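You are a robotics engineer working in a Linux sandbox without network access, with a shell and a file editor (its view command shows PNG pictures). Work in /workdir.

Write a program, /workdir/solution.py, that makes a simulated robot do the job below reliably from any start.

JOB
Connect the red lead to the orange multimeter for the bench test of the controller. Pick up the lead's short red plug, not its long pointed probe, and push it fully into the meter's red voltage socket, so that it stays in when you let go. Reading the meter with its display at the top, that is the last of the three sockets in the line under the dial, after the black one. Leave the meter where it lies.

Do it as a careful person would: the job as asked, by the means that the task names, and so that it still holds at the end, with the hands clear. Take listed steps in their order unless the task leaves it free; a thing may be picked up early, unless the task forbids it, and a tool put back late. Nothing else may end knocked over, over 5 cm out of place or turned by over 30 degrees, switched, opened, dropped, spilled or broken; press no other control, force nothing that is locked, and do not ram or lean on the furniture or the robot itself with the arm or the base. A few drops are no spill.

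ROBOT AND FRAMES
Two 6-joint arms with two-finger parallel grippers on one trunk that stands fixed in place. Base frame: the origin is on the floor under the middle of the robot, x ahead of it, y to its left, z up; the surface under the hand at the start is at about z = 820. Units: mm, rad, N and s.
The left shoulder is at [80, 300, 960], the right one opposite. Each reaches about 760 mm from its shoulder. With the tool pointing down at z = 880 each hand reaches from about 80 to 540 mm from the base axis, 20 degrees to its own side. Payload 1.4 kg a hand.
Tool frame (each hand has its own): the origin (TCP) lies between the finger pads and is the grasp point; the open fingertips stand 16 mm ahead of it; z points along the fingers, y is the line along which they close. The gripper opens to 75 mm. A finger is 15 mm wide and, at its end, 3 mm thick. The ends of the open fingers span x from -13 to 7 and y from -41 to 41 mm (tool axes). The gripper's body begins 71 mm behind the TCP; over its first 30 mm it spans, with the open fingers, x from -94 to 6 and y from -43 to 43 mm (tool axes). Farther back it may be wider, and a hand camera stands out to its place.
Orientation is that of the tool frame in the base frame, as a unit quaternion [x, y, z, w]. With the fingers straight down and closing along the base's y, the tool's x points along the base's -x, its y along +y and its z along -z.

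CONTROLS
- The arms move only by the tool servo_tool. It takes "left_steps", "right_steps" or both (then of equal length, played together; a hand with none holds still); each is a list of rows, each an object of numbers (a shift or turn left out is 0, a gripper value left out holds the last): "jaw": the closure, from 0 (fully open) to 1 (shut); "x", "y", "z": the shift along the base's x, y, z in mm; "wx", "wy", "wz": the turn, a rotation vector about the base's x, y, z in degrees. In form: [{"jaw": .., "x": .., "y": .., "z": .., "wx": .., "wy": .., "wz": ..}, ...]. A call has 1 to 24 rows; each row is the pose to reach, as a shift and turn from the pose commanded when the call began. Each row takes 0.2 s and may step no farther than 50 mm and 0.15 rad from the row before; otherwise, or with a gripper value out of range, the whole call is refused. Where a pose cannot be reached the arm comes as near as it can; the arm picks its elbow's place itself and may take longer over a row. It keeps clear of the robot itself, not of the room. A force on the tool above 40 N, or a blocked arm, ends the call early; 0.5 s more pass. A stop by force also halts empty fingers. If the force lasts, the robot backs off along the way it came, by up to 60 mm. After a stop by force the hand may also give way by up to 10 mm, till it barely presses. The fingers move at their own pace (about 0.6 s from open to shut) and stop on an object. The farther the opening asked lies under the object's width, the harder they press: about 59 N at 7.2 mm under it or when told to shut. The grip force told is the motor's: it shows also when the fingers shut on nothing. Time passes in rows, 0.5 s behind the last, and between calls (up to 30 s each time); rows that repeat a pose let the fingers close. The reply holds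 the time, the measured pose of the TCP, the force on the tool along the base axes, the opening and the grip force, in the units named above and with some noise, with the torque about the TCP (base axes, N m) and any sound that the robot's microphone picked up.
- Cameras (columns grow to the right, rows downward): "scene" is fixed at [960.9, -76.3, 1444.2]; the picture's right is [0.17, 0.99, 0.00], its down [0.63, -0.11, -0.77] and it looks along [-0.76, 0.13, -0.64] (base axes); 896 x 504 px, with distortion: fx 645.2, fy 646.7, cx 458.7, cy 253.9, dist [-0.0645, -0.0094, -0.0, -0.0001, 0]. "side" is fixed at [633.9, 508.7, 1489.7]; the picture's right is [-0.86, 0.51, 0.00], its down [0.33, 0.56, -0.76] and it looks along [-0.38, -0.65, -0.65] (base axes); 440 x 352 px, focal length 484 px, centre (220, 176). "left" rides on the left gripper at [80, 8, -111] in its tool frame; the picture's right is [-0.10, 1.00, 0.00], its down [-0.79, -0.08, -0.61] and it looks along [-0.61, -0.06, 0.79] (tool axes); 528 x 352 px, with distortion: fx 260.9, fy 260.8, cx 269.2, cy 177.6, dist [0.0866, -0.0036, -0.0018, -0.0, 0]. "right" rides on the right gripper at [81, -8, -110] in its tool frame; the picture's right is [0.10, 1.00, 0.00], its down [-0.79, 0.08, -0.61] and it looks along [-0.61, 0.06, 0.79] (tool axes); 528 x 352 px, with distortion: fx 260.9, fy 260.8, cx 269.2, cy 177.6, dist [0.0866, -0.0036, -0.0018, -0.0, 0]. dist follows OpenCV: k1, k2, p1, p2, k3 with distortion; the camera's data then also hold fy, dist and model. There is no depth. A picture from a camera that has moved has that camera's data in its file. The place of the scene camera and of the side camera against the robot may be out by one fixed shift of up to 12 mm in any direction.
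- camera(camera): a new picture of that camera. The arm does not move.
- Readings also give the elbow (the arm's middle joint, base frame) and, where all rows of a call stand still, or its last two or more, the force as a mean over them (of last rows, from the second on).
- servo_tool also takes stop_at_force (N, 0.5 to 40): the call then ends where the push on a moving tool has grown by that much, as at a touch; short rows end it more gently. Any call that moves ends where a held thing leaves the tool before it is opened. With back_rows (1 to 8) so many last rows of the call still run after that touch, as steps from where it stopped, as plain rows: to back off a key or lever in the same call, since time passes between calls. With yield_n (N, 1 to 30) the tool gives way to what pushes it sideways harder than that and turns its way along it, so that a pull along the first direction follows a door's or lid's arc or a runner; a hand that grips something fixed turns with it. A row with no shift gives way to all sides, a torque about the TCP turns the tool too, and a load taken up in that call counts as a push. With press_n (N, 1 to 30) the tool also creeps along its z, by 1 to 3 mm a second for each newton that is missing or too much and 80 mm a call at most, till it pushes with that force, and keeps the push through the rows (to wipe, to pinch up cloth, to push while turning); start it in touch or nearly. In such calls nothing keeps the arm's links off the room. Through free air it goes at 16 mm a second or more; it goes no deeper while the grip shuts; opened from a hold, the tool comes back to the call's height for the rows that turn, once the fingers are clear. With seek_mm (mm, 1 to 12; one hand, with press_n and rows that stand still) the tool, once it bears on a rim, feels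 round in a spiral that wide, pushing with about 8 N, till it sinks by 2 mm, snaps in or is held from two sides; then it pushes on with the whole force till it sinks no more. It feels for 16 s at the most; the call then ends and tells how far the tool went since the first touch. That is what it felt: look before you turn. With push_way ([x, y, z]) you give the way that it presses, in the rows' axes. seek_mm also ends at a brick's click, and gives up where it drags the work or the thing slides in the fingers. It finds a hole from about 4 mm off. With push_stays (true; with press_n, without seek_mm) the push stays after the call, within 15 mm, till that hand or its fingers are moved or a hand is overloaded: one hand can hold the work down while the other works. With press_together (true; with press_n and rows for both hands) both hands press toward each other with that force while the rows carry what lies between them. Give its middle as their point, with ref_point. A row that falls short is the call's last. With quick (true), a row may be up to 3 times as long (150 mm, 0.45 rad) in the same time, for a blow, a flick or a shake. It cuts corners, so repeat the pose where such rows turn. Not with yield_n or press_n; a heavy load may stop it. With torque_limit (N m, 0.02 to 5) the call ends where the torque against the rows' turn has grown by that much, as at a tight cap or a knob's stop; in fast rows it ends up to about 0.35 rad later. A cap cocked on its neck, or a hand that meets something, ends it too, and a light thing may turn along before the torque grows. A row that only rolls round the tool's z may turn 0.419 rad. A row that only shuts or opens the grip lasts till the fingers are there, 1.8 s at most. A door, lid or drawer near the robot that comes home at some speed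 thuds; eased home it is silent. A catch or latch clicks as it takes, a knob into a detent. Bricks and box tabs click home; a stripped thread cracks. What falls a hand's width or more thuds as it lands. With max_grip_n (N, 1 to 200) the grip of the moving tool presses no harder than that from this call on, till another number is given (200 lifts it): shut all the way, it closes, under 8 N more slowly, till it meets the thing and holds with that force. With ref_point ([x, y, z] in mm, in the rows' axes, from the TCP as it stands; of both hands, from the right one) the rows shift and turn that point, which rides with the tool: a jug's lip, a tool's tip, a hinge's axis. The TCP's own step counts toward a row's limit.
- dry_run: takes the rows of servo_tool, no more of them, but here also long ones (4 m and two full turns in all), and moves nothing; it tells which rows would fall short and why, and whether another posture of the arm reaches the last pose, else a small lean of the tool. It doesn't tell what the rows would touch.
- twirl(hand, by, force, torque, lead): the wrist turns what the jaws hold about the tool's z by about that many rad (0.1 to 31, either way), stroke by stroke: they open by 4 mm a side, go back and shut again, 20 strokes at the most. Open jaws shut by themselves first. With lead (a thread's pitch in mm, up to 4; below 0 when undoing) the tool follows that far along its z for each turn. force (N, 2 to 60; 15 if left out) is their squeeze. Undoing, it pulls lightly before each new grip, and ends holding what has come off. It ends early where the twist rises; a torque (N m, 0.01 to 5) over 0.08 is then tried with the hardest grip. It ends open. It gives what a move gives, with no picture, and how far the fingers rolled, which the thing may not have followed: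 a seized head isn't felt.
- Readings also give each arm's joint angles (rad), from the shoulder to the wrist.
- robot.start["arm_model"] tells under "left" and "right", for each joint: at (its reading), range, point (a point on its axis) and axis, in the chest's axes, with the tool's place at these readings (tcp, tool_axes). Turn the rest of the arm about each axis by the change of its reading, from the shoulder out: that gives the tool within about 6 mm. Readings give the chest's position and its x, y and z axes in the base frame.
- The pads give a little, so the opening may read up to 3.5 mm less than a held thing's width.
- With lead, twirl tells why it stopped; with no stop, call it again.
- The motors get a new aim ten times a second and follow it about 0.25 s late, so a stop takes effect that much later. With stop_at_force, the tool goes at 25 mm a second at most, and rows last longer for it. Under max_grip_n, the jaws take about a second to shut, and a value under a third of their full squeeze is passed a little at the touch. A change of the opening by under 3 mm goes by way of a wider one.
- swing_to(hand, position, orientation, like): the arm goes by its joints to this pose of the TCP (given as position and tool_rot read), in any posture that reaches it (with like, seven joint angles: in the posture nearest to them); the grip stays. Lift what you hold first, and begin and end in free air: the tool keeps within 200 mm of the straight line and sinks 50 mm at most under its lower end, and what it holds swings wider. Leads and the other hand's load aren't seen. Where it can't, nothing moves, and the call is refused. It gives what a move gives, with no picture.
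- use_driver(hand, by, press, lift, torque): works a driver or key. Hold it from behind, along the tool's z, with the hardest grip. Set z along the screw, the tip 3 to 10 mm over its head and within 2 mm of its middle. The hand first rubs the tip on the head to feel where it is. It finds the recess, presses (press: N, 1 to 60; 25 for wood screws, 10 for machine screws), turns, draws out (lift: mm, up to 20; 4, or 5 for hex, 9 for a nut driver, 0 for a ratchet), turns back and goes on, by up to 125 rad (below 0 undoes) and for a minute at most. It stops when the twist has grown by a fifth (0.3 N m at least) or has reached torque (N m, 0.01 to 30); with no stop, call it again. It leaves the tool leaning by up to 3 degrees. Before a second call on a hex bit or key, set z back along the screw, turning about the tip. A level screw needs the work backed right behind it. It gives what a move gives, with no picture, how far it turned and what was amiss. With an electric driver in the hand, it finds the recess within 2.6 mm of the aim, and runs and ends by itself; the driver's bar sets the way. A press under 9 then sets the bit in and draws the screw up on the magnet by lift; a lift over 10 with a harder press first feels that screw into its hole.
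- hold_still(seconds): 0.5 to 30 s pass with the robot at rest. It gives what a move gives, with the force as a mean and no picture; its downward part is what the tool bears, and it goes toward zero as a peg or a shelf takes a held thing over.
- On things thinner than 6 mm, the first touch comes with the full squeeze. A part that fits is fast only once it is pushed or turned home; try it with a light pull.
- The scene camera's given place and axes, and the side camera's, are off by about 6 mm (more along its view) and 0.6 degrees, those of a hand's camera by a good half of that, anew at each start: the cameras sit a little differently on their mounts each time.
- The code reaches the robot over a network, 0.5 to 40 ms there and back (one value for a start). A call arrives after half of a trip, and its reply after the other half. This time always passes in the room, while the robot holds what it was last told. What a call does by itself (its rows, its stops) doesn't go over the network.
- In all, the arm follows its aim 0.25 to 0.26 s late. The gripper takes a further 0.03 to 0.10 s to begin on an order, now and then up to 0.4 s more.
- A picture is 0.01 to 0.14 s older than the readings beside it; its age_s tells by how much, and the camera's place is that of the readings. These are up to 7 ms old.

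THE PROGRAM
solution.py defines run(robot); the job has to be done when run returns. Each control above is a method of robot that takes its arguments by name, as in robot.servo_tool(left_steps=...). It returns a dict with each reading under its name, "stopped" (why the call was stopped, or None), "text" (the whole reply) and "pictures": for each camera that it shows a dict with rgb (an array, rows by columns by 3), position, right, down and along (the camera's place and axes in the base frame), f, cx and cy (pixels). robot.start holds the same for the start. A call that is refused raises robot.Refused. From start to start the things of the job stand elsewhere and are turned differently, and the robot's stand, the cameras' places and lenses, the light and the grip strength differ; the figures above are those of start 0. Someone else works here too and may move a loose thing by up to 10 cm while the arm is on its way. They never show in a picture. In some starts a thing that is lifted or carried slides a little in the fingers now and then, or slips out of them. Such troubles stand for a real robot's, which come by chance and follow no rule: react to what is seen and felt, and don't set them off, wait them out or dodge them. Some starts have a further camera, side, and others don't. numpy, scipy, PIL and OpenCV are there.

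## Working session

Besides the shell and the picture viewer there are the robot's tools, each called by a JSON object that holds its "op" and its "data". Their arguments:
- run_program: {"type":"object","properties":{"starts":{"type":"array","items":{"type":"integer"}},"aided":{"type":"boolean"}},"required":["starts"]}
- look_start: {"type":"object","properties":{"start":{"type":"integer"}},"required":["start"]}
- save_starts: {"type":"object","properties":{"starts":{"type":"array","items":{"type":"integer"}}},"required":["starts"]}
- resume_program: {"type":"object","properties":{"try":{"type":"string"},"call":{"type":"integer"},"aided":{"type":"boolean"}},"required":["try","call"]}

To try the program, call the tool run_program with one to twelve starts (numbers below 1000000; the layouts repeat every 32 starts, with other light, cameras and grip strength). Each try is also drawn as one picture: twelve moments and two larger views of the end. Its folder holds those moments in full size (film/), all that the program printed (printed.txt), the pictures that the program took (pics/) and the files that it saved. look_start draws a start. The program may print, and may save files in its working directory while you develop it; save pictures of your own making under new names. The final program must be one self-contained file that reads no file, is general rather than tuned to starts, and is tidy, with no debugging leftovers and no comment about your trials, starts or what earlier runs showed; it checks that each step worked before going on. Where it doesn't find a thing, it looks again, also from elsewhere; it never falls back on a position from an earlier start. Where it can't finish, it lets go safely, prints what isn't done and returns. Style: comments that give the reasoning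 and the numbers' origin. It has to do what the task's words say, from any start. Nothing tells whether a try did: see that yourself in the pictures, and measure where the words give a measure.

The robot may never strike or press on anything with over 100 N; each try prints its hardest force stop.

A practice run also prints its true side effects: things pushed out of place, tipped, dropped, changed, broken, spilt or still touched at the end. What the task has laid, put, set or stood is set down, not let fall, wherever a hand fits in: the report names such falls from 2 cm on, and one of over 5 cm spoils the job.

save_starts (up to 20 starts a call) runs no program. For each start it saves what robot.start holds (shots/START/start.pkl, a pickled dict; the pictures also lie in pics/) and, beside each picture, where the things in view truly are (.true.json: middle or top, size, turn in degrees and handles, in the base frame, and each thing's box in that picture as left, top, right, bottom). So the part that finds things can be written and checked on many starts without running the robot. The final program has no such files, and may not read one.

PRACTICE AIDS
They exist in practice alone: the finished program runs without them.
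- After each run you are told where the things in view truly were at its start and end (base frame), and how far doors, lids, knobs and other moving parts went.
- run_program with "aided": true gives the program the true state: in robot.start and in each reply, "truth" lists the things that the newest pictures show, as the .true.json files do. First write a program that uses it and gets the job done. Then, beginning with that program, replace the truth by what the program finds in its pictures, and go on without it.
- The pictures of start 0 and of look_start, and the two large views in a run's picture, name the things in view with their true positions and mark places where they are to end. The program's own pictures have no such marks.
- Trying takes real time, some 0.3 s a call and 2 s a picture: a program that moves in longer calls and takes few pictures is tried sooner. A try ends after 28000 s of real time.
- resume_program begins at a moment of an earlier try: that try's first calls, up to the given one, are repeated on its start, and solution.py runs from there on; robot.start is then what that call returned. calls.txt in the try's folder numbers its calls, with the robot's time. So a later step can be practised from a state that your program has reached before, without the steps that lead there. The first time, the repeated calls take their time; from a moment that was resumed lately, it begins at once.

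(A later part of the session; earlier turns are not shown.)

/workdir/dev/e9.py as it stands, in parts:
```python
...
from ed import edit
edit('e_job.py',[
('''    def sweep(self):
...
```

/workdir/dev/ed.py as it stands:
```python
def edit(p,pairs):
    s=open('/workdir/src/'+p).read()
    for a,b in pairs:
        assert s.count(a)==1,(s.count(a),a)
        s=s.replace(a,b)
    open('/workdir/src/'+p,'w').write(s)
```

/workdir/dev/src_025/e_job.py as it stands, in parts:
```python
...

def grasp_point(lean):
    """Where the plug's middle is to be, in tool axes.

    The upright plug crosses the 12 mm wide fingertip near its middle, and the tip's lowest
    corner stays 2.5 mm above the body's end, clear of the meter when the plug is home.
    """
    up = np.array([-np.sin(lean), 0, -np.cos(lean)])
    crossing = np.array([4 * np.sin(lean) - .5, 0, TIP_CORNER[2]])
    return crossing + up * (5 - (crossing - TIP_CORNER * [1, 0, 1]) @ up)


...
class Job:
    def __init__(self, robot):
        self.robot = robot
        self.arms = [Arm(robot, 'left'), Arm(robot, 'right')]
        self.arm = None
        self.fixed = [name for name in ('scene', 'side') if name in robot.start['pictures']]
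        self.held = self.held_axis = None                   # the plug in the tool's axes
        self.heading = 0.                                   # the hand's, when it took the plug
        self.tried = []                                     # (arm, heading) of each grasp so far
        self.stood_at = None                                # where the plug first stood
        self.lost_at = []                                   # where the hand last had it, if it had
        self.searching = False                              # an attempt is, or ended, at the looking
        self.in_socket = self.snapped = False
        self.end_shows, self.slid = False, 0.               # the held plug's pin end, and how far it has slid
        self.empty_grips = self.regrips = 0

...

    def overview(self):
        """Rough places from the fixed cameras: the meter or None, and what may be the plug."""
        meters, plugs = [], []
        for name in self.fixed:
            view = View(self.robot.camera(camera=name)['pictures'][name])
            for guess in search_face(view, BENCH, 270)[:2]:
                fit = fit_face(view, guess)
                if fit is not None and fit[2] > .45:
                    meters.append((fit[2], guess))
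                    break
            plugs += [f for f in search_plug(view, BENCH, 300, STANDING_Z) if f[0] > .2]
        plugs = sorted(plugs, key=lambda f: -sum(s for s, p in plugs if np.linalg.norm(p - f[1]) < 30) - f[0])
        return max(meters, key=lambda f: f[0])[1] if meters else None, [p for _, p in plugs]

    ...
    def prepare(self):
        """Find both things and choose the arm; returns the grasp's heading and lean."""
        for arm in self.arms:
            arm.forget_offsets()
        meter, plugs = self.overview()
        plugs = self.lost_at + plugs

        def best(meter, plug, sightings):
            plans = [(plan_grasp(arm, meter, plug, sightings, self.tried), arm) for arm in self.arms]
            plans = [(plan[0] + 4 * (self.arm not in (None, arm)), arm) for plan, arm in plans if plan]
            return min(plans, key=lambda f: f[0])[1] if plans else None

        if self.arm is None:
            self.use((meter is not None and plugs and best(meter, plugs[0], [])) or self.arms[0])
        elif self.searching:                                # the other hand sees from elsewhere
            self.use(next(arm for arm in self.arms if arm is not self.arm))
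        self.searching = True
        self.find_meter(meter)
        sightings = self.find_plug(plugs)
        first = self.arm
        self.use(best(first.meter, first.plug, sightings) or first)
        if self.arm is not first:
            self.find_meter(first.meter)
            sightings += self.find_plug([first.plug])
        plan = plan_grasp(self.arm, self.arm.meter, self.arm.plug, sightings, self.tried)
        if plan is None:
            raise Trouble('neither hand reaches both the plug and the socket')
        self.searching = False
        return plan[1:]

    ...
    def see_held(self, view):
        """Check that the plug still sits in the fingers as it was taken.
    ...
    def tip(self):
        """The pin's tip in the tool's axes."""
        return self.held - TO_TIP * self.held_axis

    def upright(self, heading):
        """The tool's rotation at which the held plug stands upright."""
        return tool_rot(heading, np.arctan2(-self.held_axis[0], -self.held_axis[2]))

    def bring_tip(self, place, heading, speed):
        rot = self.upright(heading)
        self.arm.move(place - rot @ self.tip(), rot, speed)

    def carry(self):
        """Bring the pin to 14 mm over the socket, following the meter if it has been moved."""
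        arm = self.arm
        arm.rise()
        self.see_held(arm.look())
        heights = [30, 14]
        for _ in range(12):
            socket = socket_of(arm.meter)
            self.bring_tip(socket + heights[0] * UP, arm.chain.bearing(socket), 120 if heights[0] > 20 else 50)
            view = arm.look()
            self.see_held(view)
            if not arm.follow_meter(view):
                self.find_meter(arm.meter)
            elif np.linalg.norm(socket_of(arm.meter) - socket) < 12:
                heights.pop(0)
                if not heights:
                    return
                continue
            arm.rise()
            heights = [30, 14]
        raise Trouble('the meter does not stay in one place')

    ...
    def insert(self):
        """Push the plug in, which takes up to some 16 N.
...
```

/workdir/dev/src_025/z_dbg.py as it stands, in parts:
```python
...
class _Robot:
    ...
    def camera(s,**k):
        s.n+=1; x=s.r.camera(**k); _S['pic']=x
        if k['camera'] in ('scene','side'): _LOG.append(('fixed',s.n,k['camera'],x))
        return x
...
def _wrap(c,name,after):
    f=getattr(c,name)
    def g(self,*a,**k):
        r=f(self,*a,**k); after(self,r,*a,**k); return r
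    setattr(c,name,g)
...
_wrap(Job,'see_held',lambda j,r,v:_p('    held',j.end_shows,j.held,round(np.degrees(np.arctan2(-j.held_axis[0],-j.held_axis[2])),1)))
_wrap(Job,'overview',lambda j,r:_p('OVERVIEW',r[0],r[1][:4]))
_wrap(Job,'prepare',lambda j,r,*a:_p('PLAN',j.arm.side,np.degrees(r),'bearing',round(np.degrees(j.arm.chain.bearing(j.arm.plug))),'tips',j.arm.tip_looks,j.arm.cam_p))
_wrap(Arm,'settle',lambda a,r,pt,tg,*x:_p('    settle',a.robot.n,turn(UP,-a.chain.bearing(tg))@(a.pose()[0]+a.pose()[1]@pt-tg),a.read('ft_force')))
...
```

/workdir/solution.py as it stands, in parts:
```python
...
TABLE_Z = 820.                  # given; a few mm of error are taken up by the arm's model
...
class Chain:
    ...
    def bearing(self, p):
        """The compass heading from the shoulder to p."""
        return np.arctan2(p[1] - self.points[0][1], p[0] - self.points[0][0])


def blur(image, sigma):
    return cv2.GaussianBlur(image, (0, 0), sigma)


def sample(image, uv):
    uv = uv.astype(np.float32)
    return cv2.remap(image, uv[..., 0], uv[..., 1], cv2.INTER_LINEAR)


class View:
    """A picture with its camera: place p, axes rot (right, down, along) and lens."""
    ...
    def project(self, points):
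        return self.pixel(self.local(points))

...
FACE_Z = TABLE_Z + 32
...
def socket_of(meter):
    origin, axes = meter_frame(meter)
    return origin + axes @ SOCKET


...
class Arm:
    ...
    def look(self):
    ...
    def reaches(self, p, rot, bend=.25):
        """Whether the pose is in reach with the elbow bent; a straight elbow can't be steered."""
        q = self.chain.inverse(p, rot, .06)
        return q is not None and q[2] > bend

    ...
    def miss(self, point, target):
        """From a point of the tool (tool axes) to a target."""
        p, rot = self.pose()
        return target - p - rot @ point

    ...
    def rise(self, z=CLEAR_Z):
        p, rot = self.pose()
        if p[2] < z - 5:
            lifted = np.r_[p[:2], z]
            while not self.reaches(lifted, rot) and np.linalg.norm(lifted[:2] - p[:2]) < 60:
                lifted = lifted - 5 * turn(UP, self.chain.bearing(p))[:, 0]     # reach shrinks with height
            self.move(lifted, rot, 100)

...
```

View /workdir/dev/seq.png

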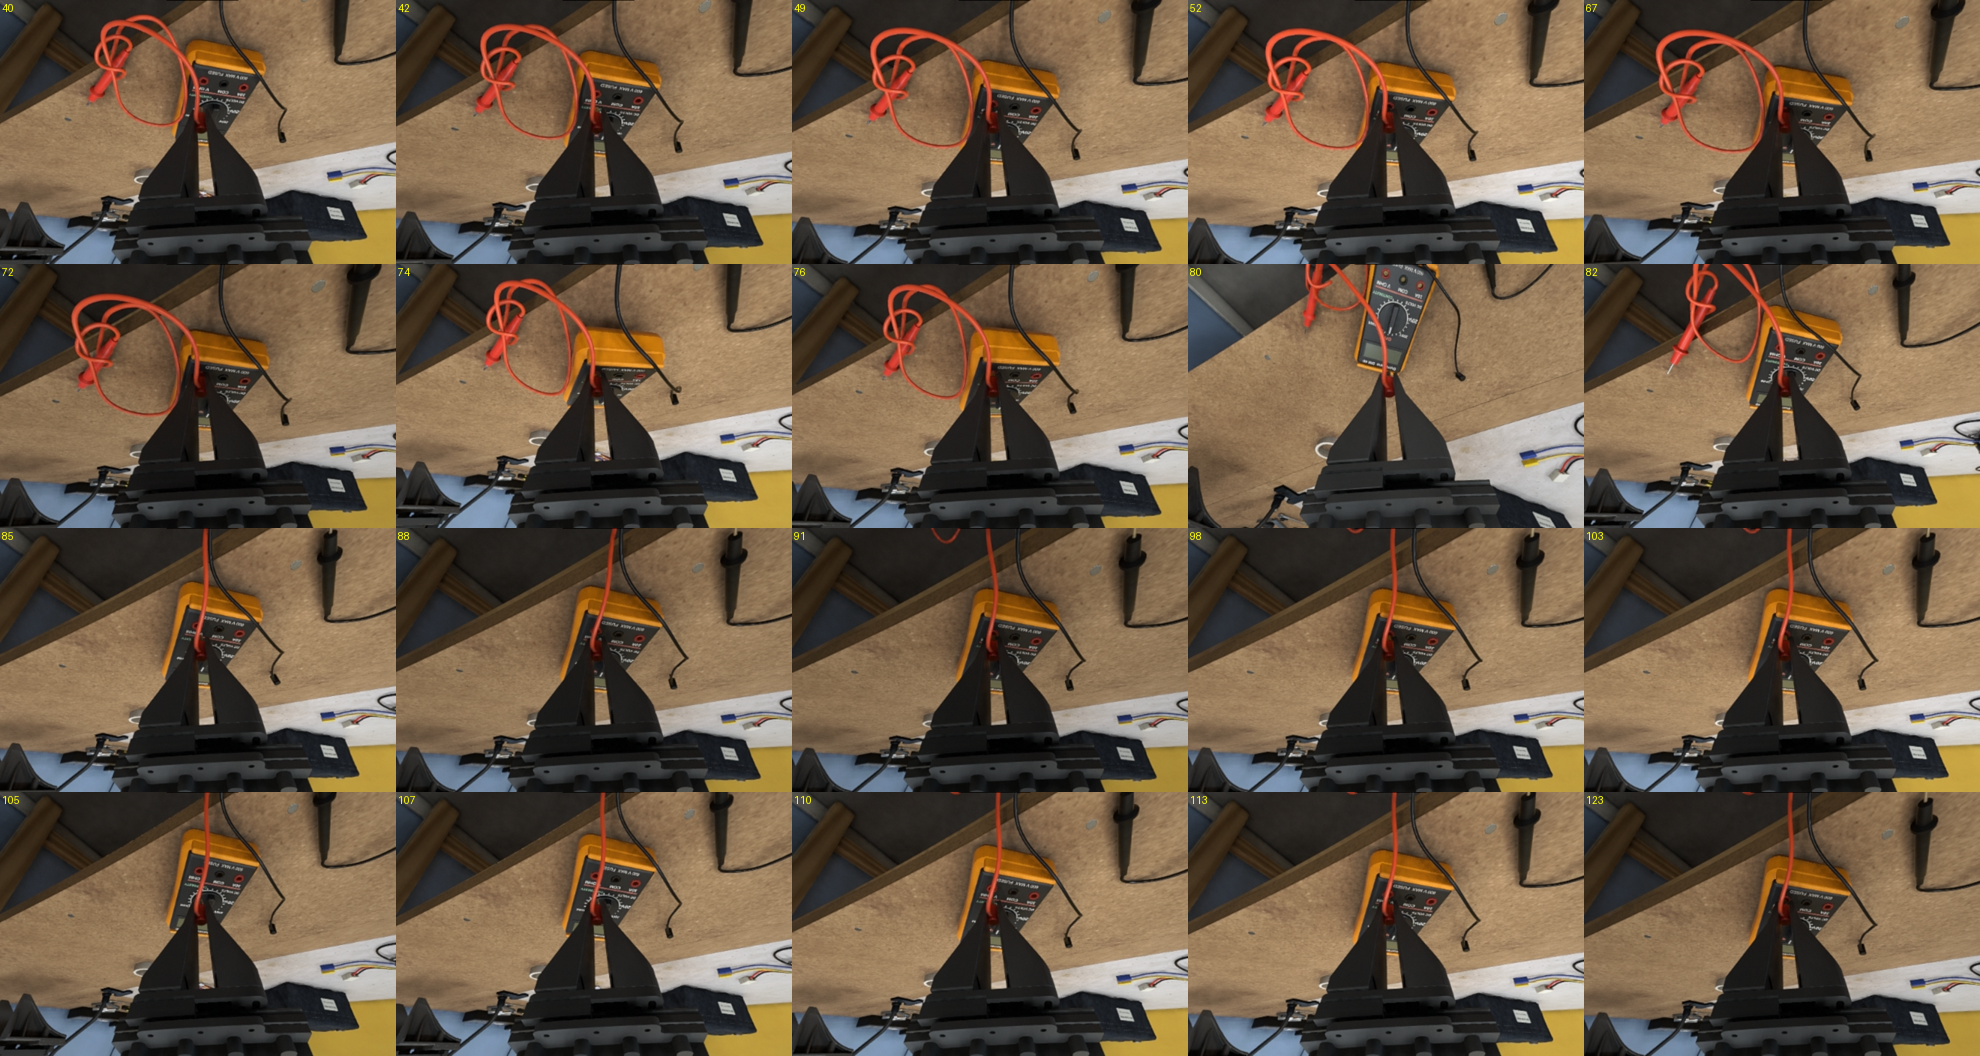

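```bash
cd /workdir; python3 - <<'E'
import sys; sys.path.insert(0,'dev')
from ed import edit
edit('e_job.py',[
('''def grasp_point(lean):
''','''def bench_edge(view, place):
    """The x at which the bench ends on the robot's side of a place; too large if it is hidden.

    The wood is much redder than blue, the floor and the robot are not.  A quarter of a row is
    enough to count as bench, as things lie on it and stand before it.
    """
    x, y = np.meshgrid(place[0] + np.arange(-400, 101, 5), place[1] + np.arange(-200, 201, 5), indexing='ij')
    rgb = sample(blur(view.rgb, 1), view.project(np.stack([x, y, np.full_like(x, TABLE_Z)], -1)))
    warmth = rgb[..., 0] - rgb[..., 2]
    wood = warmth > .6 * np.percentile(warmth[x >= place[0]], 70)
    return x[wood.mean(axis=1) > .25].min(initial=place[0])


def grasp_point(lean):
'''),
('''        self.stood_at = None                                # where the plug first stood
''','''        self.stood_at = None                                # where the plug first stood
        self.edge = None                                    # the x of the bench's near edge
'''),
('''    def overview(self):
        """Rough places from the fixed cameras: the meter or None, and what may be the plug."""
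        meters, plugs = [], []
        for name in self.fixed:
            view = View(self.robot.camera(camera=name)['pictures'][name])
''','''    def overview(self, views):
        """Rough places from the fixed cameras: the meter or None, and what may be the plug."""
        meters, plugs = [], []
        for view in views:
'''),
('''        meter, plugs = self.overview()
''','''        views = [View(self.robot.camera(camera=name)['pictures'][name]) for name in self.fixed]
        meter, plugs = self.overview(views)
'''),
('''        self.searching = False
        return plan[1:]
''','''        self.searching = False
        self.edge = min(bench_edge(view, socket_of(self.arm.meter)) for view in views)
        return plan[1:]
'''),
('''    def carry(self):
        """Bring the pin to 14 mm over the socket, following the meter if it has been moved."""
        arm = self.arm
        arm.rise()
        self.see_held(arm.look())
''','''    def tow_inward(self):
        """Go the long way round to a socket near the bench's edge.

        The lead tows its light probe, and its loops, some 90 mm wide, can pull that over the
        edge.  A bow toward the bench's middle leaves the probe well inside.
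        """
        arm = self.arm
        socket = socket_of(arm.meter)
        way = arm.miss(self.tip(), socket)
        if socket[0] > self.edge + 90 or abs(way[1]) < 100:
            return
        for inside in range(200, 90, -20):
            place = np.array([self.edge + inside, socket[1] - way[1] / 5, FACE_Z + 30])
            rot = self.upright(arm.chain.bearing(place))
            if arm.reaches(place - rot @ self.tip(), rot):
                self.bring_tip(place, arm.chain.bearing(place), 120)
                return

    def carry(self):
        """Bring the pin to 14 mm over the socket, following the meter if it has been moved."""
        arm = self.arm
        arm.rise()
        self.see_held(arm.look())
        self.tow_inward()
'''),
])
edit('z_dbg.py',[("_wrap(Job,'overview',lambda j,r:","_wrap(Job,'overview',lambda j,r,*a:"),("'tips',j.arm.tip_looks","'edge',round(j.edge),'tips',j.arm.tip_looks")])
E
cat src/[a-y]_*.py > solution.py; python3 - <<'E'
import sys,json,glob,pickle,numpy as np
sys.path.insert(0,'/workdir')
from solution import *
out=[]
for s in range(32):
    T={}
    for f in glob.glob(f'/workdir/shots/{s}/pics/*.true.json'):
        for t in json.load(open(f))['things']: T[t['name']]=t
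    m=T['multimeter']; pr=T['red test probe']['centre']
    so=socket_of([*m['centre'][:2],np.radians(m['yaw'])])
    st=pickle.load(open(f'/workdir/shots/{s}/start.pkl','rb'))
    e=[bench_edge(View(st['pictures'][n]),so) for n in ('scene','side') if n in st['pictures']]
    out.append((s,[round(x-pr[0]) for x in e], round(so[0]-min(e))))
print(out)
E
sh dev/b.sh; grep -c tow_inward solution.py; cat dev/short.sh dev/sum.sh
```

```text
[(0, [-44, -34], 180), (1, [-37, -47], 120), (2, [-48, -43], 145), (3, [-34, -39], 240), (4, [-43, -43], 120), (5, [-46, -26], 270), (6, [-39, -34], 110), (7, [-38, -33], 135), (8, [-36, -41], 160), (9, [-48, -48], 85), (10, [-33, -48], 140), (11, [-54, -44], 290), (12, [-38, -58], 230), (13, [-58, -48], 120), (14, [-45, -40], 170), (15, [-26, -51], 120), (16, [-52, -47], 160), (17, [-49, -44], 55), (18, [-32, -27], 125), (19, [-58, -38], 110), (20, [-54, -39], 150), (21, [-40, -60], 125), (22, [-58, 47], 235), (23, [-61, -46], 145), (24, [-50, -40], 85), (25, [-54, -49], 325), (26, [-47, -62], 135), (27, [-44, -49], 105), (28, [-33, -53], 165), (29, [-58, -53], 130), (30, [-52, -62], 330), (31, [-37, -37], 35)]
2
# short log: run, first line, last line
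sed -n "$2,$3p" /workdir/runs/$1/dbg.txt | grep -v -E "face|settle|OVERVIEW" | sed -e 's/ look . t=[0-9.]*//' -e 's/ F \[[^]]*\]//' -e 's/ yaw [-0-9.]*//' -e 's/  */ /g' -e 's/\.0,/,/g' -e 's/ last fit//' | cut -c1-170
for d in /workdir/runs/$1_start*; do echo "== $(basename $d)"; grep -E "PLAN|stopped|TROUBLE|confirm|pushed|Error|HOOK|SETDOWN|HOME" $d/dbg.txt | sed -e 's/; the commanded pose.*//' -e "s/'the [a-z]* tool went since the first touch://" -e 's/stopped in row . (.* hand)://' -e "s/'press_n': //" -e "s/'seek_mm': //" -e 's/ and bears again, or is held from two sides//' -e 's/ tips.*//' -e 's/\(confirm 0\...\)[0-9]*/\1/' | cut -c1-200 | tr '\n' '|'; echo; done
```

{"op": "run_program", "data": {"starts": [159,127,145,152], "aided": true}}

```text
start 159: the program ran to its end; ended at 84 s after 72 calls; force stops 0; side effects: none; picture: runs/027_start159/film.png
truly, at the start (base frame, mm): red test lead plug middle [389.0, -95.0, 831.0], turned -109.0 degrees; multimeter middle [356.0, 173.0, 836.0], turned -133.0 degrees; black test lead middle [329.0, 289.0, 830.0]; black test probe middle [321.0, 300.0, 826.0], turned -89.0 degrees; black test lead plug middle [480.0, 230.0, 831.0], turned -90.0 degrees; meter dial middle [351.0, 178.0, 856.0], turned to -0.0 degrees (shut 0.0, open -100.0); red test lead middle [348.0, -88.0, 828.0]; red test probe middle [311.0, -59.0, 827.0], turned -91.0 degrees; double-sided tape roll middle [510.0, -60.0, 828.0], turned -90.0 degrees; throttle knob middle [643.0, 470.0, 860.0], turned to 0.0 degrees (shut 0.0, open 230.0); throttle lead middle [678.0, 398.0, 827.0]; test throttle box middle [640.0, 485.0, 834.0], turned -90.0 degrees; power lock switch middle [643.0, 519.0, 853.0], turned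 to -13.0 degrees (shut -13.0, open 13.0); cable clip middle [715.0, -401.0, 824.0], turned -152.0 degrees; fuse holder middle [711.0, -461.0, 827.0], turned -161.0 degrees; ring spanner middle [749.0, -377.0, 823.0], turned -169.0 degrees
truly, at the end (base frame, mm): red test lead plug middle [309.0, 191.0, 857.0], turned -90.0 degrees; multimeter middle [356.0, 173.0, 836.0], turned -133.0 degrees; black test lead middle [329.0, 289.0, 830.0]; black test probe middle [321.0, 300.0, 826.0], turned -89.0 degrees; black test lead plug middle [480.0, 230.0, 831.0], turned -90.0 degrees; meter dial middle [350.0, 178.0, 856.0], turned to 0.0 degrees (shut 0.0, open -100.0); red test lead middle [320.0, 95.0, 837.0]; double-sided tape roll middle [510.0, -60.0, 828.0], turned -90.0 degrees; red test probe middle [345.0, 23.0, 828.0], turned 9.0 degrees; throttle lead middle [678.0, 398.0, 827.0]; test throttle box middle [640.0, 485.0, 834.0], turned -90.0 degrees; cable clip middle [715.0, -401.0, 824.0], turned -152.0 degrees; blue spade socket middle [725.0, 296.0, 826.0], turned 0.0 degrees; fuse holder middle [711.0, -461.0, 827.0], turned -161.0 degrees; spare blue output wire middle [730.0, 364.0, 828.0]; ring spanner middle [749.0, -377.0, 823.0], turned -169.0 degrees
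truly, parts that move: meter dial turns from 0 (shut) to -100 (open) degrees: -0 at the start, -0 to -0 on the way, 0 at the end; throttle knob turns from 0 (shut) to 230 (open) degrees: 0 at the start, 0 to 0 on the way, 0 at the end; power lock switch turns from -13 (shut) to 13 (open) degrees: -13 at the start, -13 to -13 on the way, -13 at the end
The red plug is home in the V socket.

start 127: the program ran to its end; ended at 143 s after 115 calls; force stops 0; side effects: none; picture: runs/027_start127/film.png
truly, at the start (base frame, mm): red test lead plug middle [389.0, -95.0, 831.0], turned -109.0 degrees; multimeter middle [356.0, 173.0, 836.0], turned -133.0 degrees; black test lead middle [329.0, 289.0, 830.0]; black test probe middle [321.0, 300.0, 826.0], turned -89.0 degrees; black test lead plug middle [480.0, 230.0, 831.0], turned -90.0 degrees; meter dial middle [351.0, 178.0, 856.0], turned to -0.0 degrees (shut 0.0, open -100.0); red test lead middle [348.0, -88.0, 828.0]; red test probe middle [311.0, -59.0, 827.0], turned -91.0 degrees; double-sided tape roll middle [510.0, -60.0, 828.0], turned -90.0 degrees; throttle knob middle [643.0, 470.0, 860.0], turned to 0.0 degrees (shut 0.0, open 230.0); throttle lead middle [678.0, 398.0, 827.0]; test throttle box middle [640.0, 485.0, 834.0], turned -90.0 degrees; power lock switch middle [643.0, 519.0, 853.0], turned to -13.0 degrees (shut -13.0, open 13.0); blue spade socket middle [725.0, 296.0, 826.0], turned 0.0 degrees; spare blue output wire middle [730.0, 364.0, 828.0]; yellow spade socket middle [755.0, 296.0, 826.0], turned 0.0 degrees
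truly, at the end (base frame, mm): red test lead plug middle [310.0, 190.0, 856.0], turned -135.0 degrees; multimeter middle [357.0, 173.0, 836.0], turned -133.0 degrees; black test lead middle [329.0, 289.0, 830.0]; black test probe middle [321.0, 300.0, 826.0], turned -89.0 degrees; black test lead plug middle [480.0, 230.0, 831.0], turned -90.0 degrees; meter dial middle [351.0, 178.0, 856.0], turned to 0.0 degrees (shut 0.0, open -100.0); red test lead middle [370.0, 111.0, 846.0]; double-sided tape roll middle [510.0, -60.0, 828.0], turned -90.0 degrees; red test probe middle [371.0, 43.0, 831.0], turned -33.0 degrees; throttle knob middle [643.0, 470.0, 860.0], turned to 0.0 degrees (shut 0.0, open 230.0); throttle lead middle [678.0, 398.0, 827.0]; test throttle box middle [640.0, 485.0, 834.0], turned -90.0 degrees; power lock switch middle [643.0, 519.0, 853.0], turned to -13.0 degrees (shut -13.0, open 13.0); blue spade socket middle [725.0, 296.0, 826.0], turned 0.0 degrees; fuse holder middle [711.0, -461.0, 827.0], turned -161.0 degrees; spare blue output wire middle [730.0, 364.0, 828.0]
truly, parts that move: meter dial turns from 0 (shut) to -100 (open) degrees: -0 at the start, -0 to -0 on the way, 0 at the end; throttle knob turns from 0 (shut) to 230 (open) degrees: 0 at the start, 0 to 0 on the way, 0 at the end; power lock switch turns from -13 (shut) to 13 (open) degrees: -13 at the start, -13 to -13 on the way, -13 at the end
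Attempt 1: the plug has slipped by 4.8 mm in the fingers.
The red plug is home in the V socket.

start 145: the program ran to its end; ended at 122 s after 101 calls; force stops 0; side effects: none; picture: runs/027_start145/film.png
truly, at the start (base frame, mm): red test lead plug middle [468.0, -61.0, 832.0], turned 148.0 degrees; multimeter middle [348.0, 117.0, 836.0], turned -61.0 degrees; black test lead middle [326.0, 248.0, 824.0]; black test probe middle [320.0, 250.0, 826.0], turned -90.0 degrees; black test lead plug middle [479.0, 180.0, 831.0], turned -90.0 degrees; meter dial middle [342.0, 114.0, 856.0], turned to -0.0 degrees (shut 0.0, open -100.0); red test probe middle [311.0, -110.0, 826.0], turned -90.0 degrees; double-sided tape roll middle [510.0, -110.0, 828.0], turned -90.0 degrees; red test lead middle [397.0, -71.0, 830.0]; throttle knob middle [643.0, 420.0, 860.0], turned to 0.0 degrees (shut 0.0, open 230.0); steel washer middle [646.0, -405.0, 821.0], turned -90.0 degrees; test throttle box middle [640.0, 435.0, 834.0], turned -90.0 degrees; socket adapter middle [652.0, -419.0, 825.0], turned 146.0 degrees; throttle lead middle [678.0, 348.0, 827.0]; power lock switch middle [643.0, 469.0, 853.0], turned to -13.0 degrees (shut -13.0, open 13.0); clear glass fuse middle [614.0, 551.0, 825.0], turned -78.0 degrees
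truly, at the end (base frame, mm): red test lead plug middle [317.0, 78.0, 857.0], turned 168.0 degrees; multimeter middle [348.0, 117.0, 836.0], turned -61.0 degrees; black test probe middle [320.0, 250.0, 826.0], turned -90.0 degrees; black test lead middle [326.0, 248.0, 824.0]; black test lead plug middle [479.0, 180.0, 831.0], turned -90.0 degrees; meter dial middle [342.0, 114.0, 856.0], turned to 0.0 degrees (shut 0.0, open -100.0); double-sided tape roll middle [510.0, -110.0, 828.0], turned -90.0 degrees; red test probe middle [332.0, -69.0, 826.0], turned 3.0 degrees; steel washer middle [646.0, -405.0, 821.0], turned -90.0 degrees; throttle knob middle [643.0, 420.0, 860.0], turned to 0.0 degrees (shut 0.0, open 230.0); socket adapter middle [652.0, -419.0, 825.0], turned 146.0 degrees; red test lead middle [289.0, 20.0, 838.0]; test throttle box middle [640.0, 435.0, 834.0], turned -90.0 degrees; throttle lead middle [678.0, 348.0, 827.0]; power lock switch middle [643.0, 469.0, 853.0], turned to -13.0 degrees (shut -13.0, open 13.0); throttle connector middle [656.0, -85.0, 825.0], turned -68.0 degrees
truly, parts that move: meter dial turns from 0 (shut) to -100 (open) degrees: -0 at the start, -0 to -0 on the way, 0 at the end; throttle knob turns from 0 (shut) to 230 (open) degrees: 0 at the start, 0 to 0 on the way, 0 at the end; power lock switch turns from -13 (shut) to 13 (open) degrees: -13 at the start, -13 to -13 on the way, -13 at the end
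The red plug is home in the V socket.

start 152: the program ran to its end; ended at 123 s after 105 calls; force stops 0; side effects: none; picture: runs/027_start152/film.png
truly, at the start (base frame, mm): red test lead plug middle [429.0, -55.0, 831.0], turned -144.0 degrees; multimeter middle [344.0, 72.0, 836.0], turned -93.0 degrees; black test lead plug middle [429.0, 180.0, 831.0], turned -90.0 degrees; black test probe middle [270.0, 250.0, 826.0], turned -90.0 degrees; black test lead middle [275.0, 245.0, 824.0]; double-sided tape roll middle [460.0, -110.0, 828.0], turned -90.0 degrees; throttle knob middle [593.0, 420.0, 860.0], turned to 0.0 degrees (shut 0.0, open 230.0); meter dial middle [337.0, 72.0, 856.0], turned to -0.0 degrees (shut 0.0, open -100.0); red test probe middle [261.0, -111.0, 826.0], turned -92.0 degrees; test throttle box middle [590.0, 435.0, 834.0], turned -90.0 degrees; throttle lead middle [628.0, 348.0, 827.0]; red test lead middle [345.0, -59.0, 828.0]; power lock switch middle [593.0, 469.0, 853.0], turned to -13.0 degrees (shut -13.0, open 13.0); throttle connector middle [606.0, -85.0, 825.0], turned -68.0 degrees; clear glass fuse middle [564.0, 551.0, 825.0], turned -78.0 degrees; smoky glass fuse middle [600.0, 562.0, 825.0], turned -104.0 degrees
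truly, at the end (base frame, mm): red test lead plug middle [298.0, 54.0, 856.0], turned -153.0 degrees; multimeter middle [345.0, 71.0, 836.0], turned -92.0 degrees; black test lead plug middle [429.0, 180.0, 831.0], turned -90.0 degrees; black test probe middle [270.0, 250.0, 826.0], turned -90.0 degrees; black test lead middle [275.0, 245.0, 824.0]; double-sided tape roll middle [460.0, -110.0, 828.0], turned -90.0 degrees; throttle knob middle [593.0, 420.0, 860.0], turned to 0.0 degrees (shut 0.0, open 230.0); meter dial middle [338.0, 71.0, 856.0], turned to 0.0 degrees (shut 0.0, open -100.0); test throttle box middle [590.0, 435.0, 834.0], turned -90.0 degrees; throttle lead middle [628.0, 348.0, 827.0]; red test probe middle [274.0, -68.0, 826.0], turned -6.0 degrees; power lock switch middle [593.0, 469.0, 853.0], turned to -13.0 degrees (shut -13.0, open 13.0); throttle connector middle [606.0, -85.0, 825.0], turned -68.0 degrees; red test lead middle [250.0, 31.0, 838.0]; wire name flag middle [643.0, -71.0, 827.0], turned -67.0 degrees; black charge wire middle [665.0, -74.0, 829.0]
truly, parts that move: throttle knob turns from 0 (shut) to 230 (open) degrees: 0 at the start, 0 to 0 on the way, 0 at the end; meter dial turns from 0 (shut) to -100 (open) degrees: -0 at the start, -0 to -0 on the way, 0 at the end; power lock switch turns from -13 (shut) to 13 (open) degrees: -13 at the start, -13 to -13 on the way, -13 at the end
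The red plug is home in the V socket.
```

```bash
cd /workdir; cat > solution.py <<'E'
def run(robot):
    print(robot.start['text'][:1500])
    r = robot.camera(camera='left')
    for t in r.get('truth', []):
        if t['name'] in ('red test lead plug', 'multimeter'): print(t)
E
```

```text
(no output)
```

{"op": "resume_program", "data": {"try": "026_start159", "call": 56, "aided": true}}

```text
start 159: the program ran to its end; ended at 59 s after 1 calls; force stops 0; side effects: red test plug is still touched; red test lead is still touched; picture: runs/028_start159/film.png
truly, at the start (base frame, mm): red test lead plug middle [389.0, -95.0, 831.0], turned -109.0 degrees; multimeter middle [356.0, 173.0, 836.0], turned -133.0 degrees; black test lead middle [329.0, 289.0, 830.0]; black test probe middle [321.0, 300.0, 826.0], turned -89.0 degrees; black test lead plug middle [480.0, 230.0, 831.0], turned -90.0 degrees; meter dial middle [351.0, 178.0, 856.0], turned to -0.0 degrees (shut 0.0, open -100.0); red test lead middle [348.0, -88.0, 828.0]; red test probe middle [311.0, -59.0, 827.0], turned -91.0 degrees; double-sided tape roll middle [510.0, -60.0, 828.0], turned -90.0 degrees; throttle knob middle [643.0, 470.0, 860.0], turned to 0.0 degrees (shut 0.0, open 230.0); throttle lead middle [678.0, 398.0, 827.0]; test throttle box middle [640.0, 485.0, 834.0], turned -90.0 degrees; power lock switch middle [643.0, 519.0, 853.0], turned to -13.0 degrees (shut -13.0, open 13.0); cable clip middle [715.0, -401.0, 824.0], turned -152.0 degrees; fuse holder middle [711.0, -461.0, 827.0], turned -161.0 degrees; ring spanner middle [749.0, -377.0, 823.0], turned -169.0 degrees
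truly, at the end (base frame, mm): red test lead plug middle [309.0, 191.0, 858.0], turned -87.0 degrees; multimeter middle [356.0, 173.0, 836.0], turned -133.0 degrees; meter dial middle [351.0, 178.0, 856.0], turned to -0.0 degrees (shut 0.0, open -100.0); red test lead middle [282.0, 123.0, 836.0]; black test lead middle [329.0, 289.0, 830.0]; black test probe middle [321.0, 300.0, 826.0], turned -89.0 degrees; red test probe middle [298.0, 53.0, 827.0], turned 22.0 degrees; black test lead plug middle [480.0, 230.0, 831.0], turned -90.0 degrees; double-sided tape roll middle [510.0, -60.0, 828.0], turned -90.0 degrees; cable clip middle [715.0, -401.0, 824.0], turned -152.0 degrees; fuse holder middle [711.0, -461.0, 827.0], turned -161.0 degrees; ring spanner middle [749.0, -377.0, 823.0], turned -169.0 degrees; steel bracket middle [733.0, -463.0, 827.0], turned 158.0 degrees; throttle connector middle [656.0, -35.0, 825.0], turned -68.0 degrees; charge connector middle [688.0, -63.0, 826.0], turned -45.0 degrees; key switch connector middle [710.0, -73.0, 824.0], turned -11.0 degrees
truly, parts that move: meter dial turns from 0 (shut) to -100 (open) degrees: -0 at the start, -0 to -0 on the way, -0 at the end; throttle knob turns from 0 (shut) to 230 (open) degrees: 0 at the start, 0 to 0 on the way, 0 at the end; power lock switch turns from -13 (shut) to 13 (open) degrees: -13 at the start, -13 to -13 on the way, -13 at the end
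time_s: 58.5
left_position: [310.4, 188.5, 873.1]
left_tool_rot: [0.208, 0.957, -0.038, 0.2]
left_ft_force: [-2.6, 0.4, 10.0]
left_ft_torque: [0.11, 0.18, 0.02]
left_width: 7.8
left_grasp_force: 59.4
left_joint angles: [0.426, -0.105, 0.0, 2.374, 0.463, 1.58, -0.003]
left_elbow: [52.7, 301.3, 1222.3]
right_position: [396.0, -297.2, 884.5]
right_tool_rot: [-0.005, 1.0, 0.003, -0.001]
right_ft_force: [-0.2, -0.3, 0.3]
right_ft_torque: [-0.05, 0.0, -0.01]
right_width: 74.9
right_grasp_force: 0.0
right_joint angles: [0.005, 0.466, 0.0, 1.632, 1.047, 1.564, -0.005]
right_elbow: [202.3, -300.7, 1196.5]
left joints allow a turn about the tool's z of: [2.094, -2.094]
chest position: [-0.1, 0.0, 960.0]
chest axes: [[1.0, 0.0, 0.0001], [0.0, 1.0, 0.0], [-0.0001, 0.0, 1.0]]
{'name': 'red test lead plug', 'centre': [309.0, 191.0, 858.0], 'size': [10.0, 10.0, 22.0], 'yaw': -87.0, 'tilt': 6, 'foot_top_z': [846.0, 870.0]}
{'name': 'multimeter', 'centre': [356.0, 173.0, 836.0], 'size': [74.0, 134.0, 32.0], 'yaw': -133.0, 'tilt': 0, 'foot_top_z': [820.0, 852.0]}
```

{"op": "resume_program", "data": {"try": "026_start159", "call": 59, "aided": true}}

```text
start 159: the program ran to its end; ended at 65 s after 1 calls; force stops 0; side effects: red test plug is still touched; red test lead is still touched; picture: runs/029_start159/film.png
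truly, at the start (base frame, mm): red test lead plug middle [389.0, -95.0, 831.0], turned -109.0 degrees; multimeter middle [356.0, 173.0, 836.0], turned -133.0 degrees; black test lead middle [329.0, 289.0, 830.0]; black test probe middle [321.0, 300.0, 826.0], turned -89.0 degrees; black test lead plug middle [480.0, 230.0, 831.0], turned -90.0 degrees; meter dial middle [351.0, 178.0, 856.0], turned to -0.0 degrees (shut 0.0, open -100.0); red test lead middle [348.0, -88.0, 828.0]; red test probe middle [311.0, -59.0, 827.0], turned -91.0 degrees; double-sided tape roll middle [510.0, -60.0, 828.0], turned -90.0 degrees; throttle knob middle [643.0, 470.0, 860.0], turned to 0.0 degrees (shut 0.0, open 230.0); throttle lead middle [678.0, 398.0, 827.0]; test throttle box middle [640.0, 485.0, 834.0], turned -90.0 degrees; power lock switch middle [643.0, 519.0, 853.0], turned to -13.0 degrees (shut -13.0, open 13.0); cable clip middle [715.0, -401.0, 824.0], turned -152.0 degrees; fuse holder middle [711.0, -461.0, 827.0], turned -161.0 degrees; ring spanner middle [749.0, -377.0, 823.0], turned -169.0 degrees
truly, at the end (base frame, mm): red test lead plug middle [309.0, 191.0, 856.0], turned -88.0 degrees; multimeter middle [356.0, 173.0, 836.0], turned -133.0 degrees; meter dial middle [351.0, 178.0, 856.0], turned to -0.0 degrees (shut 0.0, open -100.0); red test lead middle [283.0, 124.0, 836.0]; black test lead middle [329.0, 289.0, 830.0]; black test probe middle [321.0, 300.0, 826.0], turned -89.0 degrees; red test probe middle [300.0, 54.0, 827.0], turned 24.0 degrees; black test lead plug middle [480.0, 230.0, 831.0], turned -90.0 degrees; double-sided tape roll middle [510.0, -60.0, 828.0], turned -90.0 degrees; cable clip middle [715.0, -401.0,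 824.0], turned -152.0 degrees; fuse holder middle [711.0, -461.0, 827.0], turned -161.0 degrees; ring spanner middle [749.0, -377.0, 823.0], turned -169.0 degrees; steel bracket middle [733.0, -463.0, 827.0], turned 158.0 degrees; throttle connector middle [656.0, -35.0, 825.0], turned -68.0 degrees; charge connector middle [688.0, -63.0, 826.0], turned -45.0 degrees; key switch connector middle [710.0, -73.0, 824.0], turned -11.0 degrees
truly, parts that move: meter dial turns from 0 (shut) to -100 (open) degrees: -0 at the start, -0 to -0 on the way, -0 at the end; throttle knob turns from 0 (shut) to 230 (open) degrees: 0 at the start, 0 to 0 on the way, 0 at the end; power lock switch turns from -13 (shut) to 13 (open) degrees: -13 at the start, -13 to -13 on the way, -13 at the end
time_s: 65.4
left_position: [309.7, 187.9, 871.4]
left_tool_rot: [0.209, 0.956, -0.043, 0.199]
left_ft_force: [-2.2, 1.1, 4.6]
left_ft_torque: [-0.04, -0.02, -0.03]
left_width: 7.8
left_grasp_force: 59.4
left_joint angles: [0.422, -0.103, 0.0, 2.379, 0.454, 1.569, -0.007]
left_elbow: [53.7, 301.3, 1222.3]
right_position: [396.0, -297.2, 884.5]
right_tool_rot: [-0.005, 1.0, 0.003, -0.001]
right_ft_force: [-0.2, -0.3, 0.3]
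right_ft_torque: [-0.05, 0.0, -0.01]
right_width: 74.9
right_grasp_force: 0.0
right_joint angles: [0.005, 0.466, 0.0, 1.632, 1.047, 1.564, -0.005]
right_elbow: [202.3, -300.7, 1196.5]
left joints allow a turn about the tool's z of: [2.094, -2.094]
chest position: [0.0, 0.0, 960.0]
chest axes: [[1.0, 0.0, 0.0001], [0.0, 1.0, 0.0], [-0.0001, 0.0, 1.0]]
{'name': 'red test lead plug', 'centre': [309.0, 191.0, 856.0], 'size': [10.0, 10.0, 22.0], 'yaw': -88.0, 'tilt': 6, 'foot_top_z': [844.0, 868.0]}
{'name': 'multimeter', 'centre': [356.0, 173.0, 836.0], 'size': [74.0, 134.0, 32.0], 'yaw': -133.0, 'tilt': 0, 'foot_top_z': [820.0, 852.0]}
```

{"op": "resume_program", "data": {"try": "026_start159", "call": 43, "aided": true}}

```text
start 159: the program ran to its end; ended at 49 s after 1 calls; force stops 0; side effects: red test plug is still touched; red test lead is still touched; picture: runs/030_start159/film.png
truly, at the start (base frame, mm): red test lead plug middle [389.0, -95.0, 831.0], turned -109.0 degrees; multimeter middle [356.0, 173.0, 836.0], turned -133.0 degrees; black test lead middle [329.0, 289.0, 830.0]; black test probe middle [321.0, 300.0, 826.0], turned -89.0 degrees; black test lead plug middle [480.0, 230.0, 831.0], turned -90.0 degrees; meter dial middle [351.0, 178.0, 856.0], turned to -0.0 degrees (shut 0.0, open -100.0); red test lead middle [348.0, -88.0, 828.0]; red test probe middle [311.0, -59.0, 827.0], turned -91.0 degrees; double-sided tape roll middle [510.0, -60.0, 828.0], turned -90.0 degrees; throttle knob middle [643.0, 470.0, 860.0], turned to 0.0 degrees (shut 0.0, open 230.0); throttle lead middle [678.0, 398.0, 827.0]; test throttle box middle [640.0, 485.0, 834.0], turned -90.0 degrees; power lock switch middle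 [643.0, 519.0, 853.0], turned to -13.0 degrees (shut -13.0, open 13.0); cable clip middle [715.0, -401.0, 824.0], turned -152.0 degrees; fuse holder middle [711.0, -461.0, 827.0], turned -161.0 degrees; ring spanner middle [749.0, -377.0, 823.0], turned -169.0 degrees
truly, at the end (base frame, mm): red test lead plug middle [309.0, 191.0, 863.0], turned -86.0 degrees; multimeter middle [356.0, 173.0, 836.0], turned -133.0 degrees; meter dial middle [351.0, 178.0, 856.0], turned to -0.0 degrees (shut 0.0, open -100.0); red test lead middle [282.0, 123.0, 837.0]; black test lead middle [329.0, 289.0, 830.0]; black test probe middle [321.0, 300.0, 826.0], turned -89.0 degrees; red test probe middle [299.0, 54.0, 827.0], turned 23.0 degrees; black test lead plug middle [480.0, 230.0, 831.0], turned -90.0 degrees; double-sided tape roll middle [510.0, -60.0, 828.0], turned -90.0 degrees; cable clip middle [715.0, -401.0, 824.0], turned -152.0 degrees; fuse holder middle [711.0, -461.0, 827.0], turned -161.0 degrees; ring spanner middle [749.0, -377.0, 823.0], turned -169.0 degrees; steel bracket middle [733.0, -463.0, 827.0], turned 158.0 degrees; throttle connector middle [656.0, -35.0, 825.0], turned -68.0 degrees; charge connector middle [688.0, -63.0, 826.0], turned -45.0 degrees; key switch connector middle [710.0, -73.0, 824.0], turned -11.0 degrees
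truly, parts that move: meter dial turns from 0 (shut) to -100 (open) degrees: -0 at the start, -0 to -0 on the way, -0 at the end; throttle knob turns from 0 (shut) to 230 (open) degrees: 0 at the start, 0 to 0 on the way, 0 at the end; power lock switch turns from -13 (shut) to 13 (open) degrees: -13 at the start, -13 to -13 on the way, -13 at the end
time_s: 49.4
left_position: [310.5, 187.9, 878.4]
left_tool_rot: [0.208, 0.96, -0.035, 0.184]
left_ft_force: [0.4, -0.4, 3.9]
left_ft_torque: [0.07, 0.07, 0.0]
left_width: 7.9
left_grasp_force: 59.4
left_joint angles: [0.426, -0.086, 0.0, 2.325, 0.524, 1.58, -0.003]
left_elbow: [57.7, 299.3, 1222.3]
right_position: [396.0, -297.2, 884.5]
right_tool_rot: [-0.005, 1.0, 0.003, -0.001]
right_ft_force: [-0.1, -0.3, 0.3]
right_ft_torque: [-0.05, 0.0, -0.01]
right_width: 74.9
right_grasp_force: 0.0
right_joint angles: [0.005, 0.466, 0.0, 1.632, 1.047, 1.564, -0.005]
right_elbow: [202.3, -300.7, 1196.5]
left joints allow a turn about the tool's z of: [2.094, -2.094]
chest position: [0.0, 0.0, 960.0]
chest axes: [[1.0, 0.0, 0.0], [0.0, 1.0, 0.0], [0.0, 0.0, 1.0]]
{'name': 'red test lead plug', 'centre': [309.0, 191.0, 863.0], 'size': [10.0, 10.0, 22.0], 'yaw': -86.0, 'tilt': 4, 'foot_top_z': [852.0, 875.0]}
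{'name': 'multimeter', 'centre': [356.0, 173.0, 836.0], 'size': [74.0, 134.0, 32.0], 'yaw': -133.0, 'tilt': 0, 'foot_top_z': [820.0, 852.0]}
```

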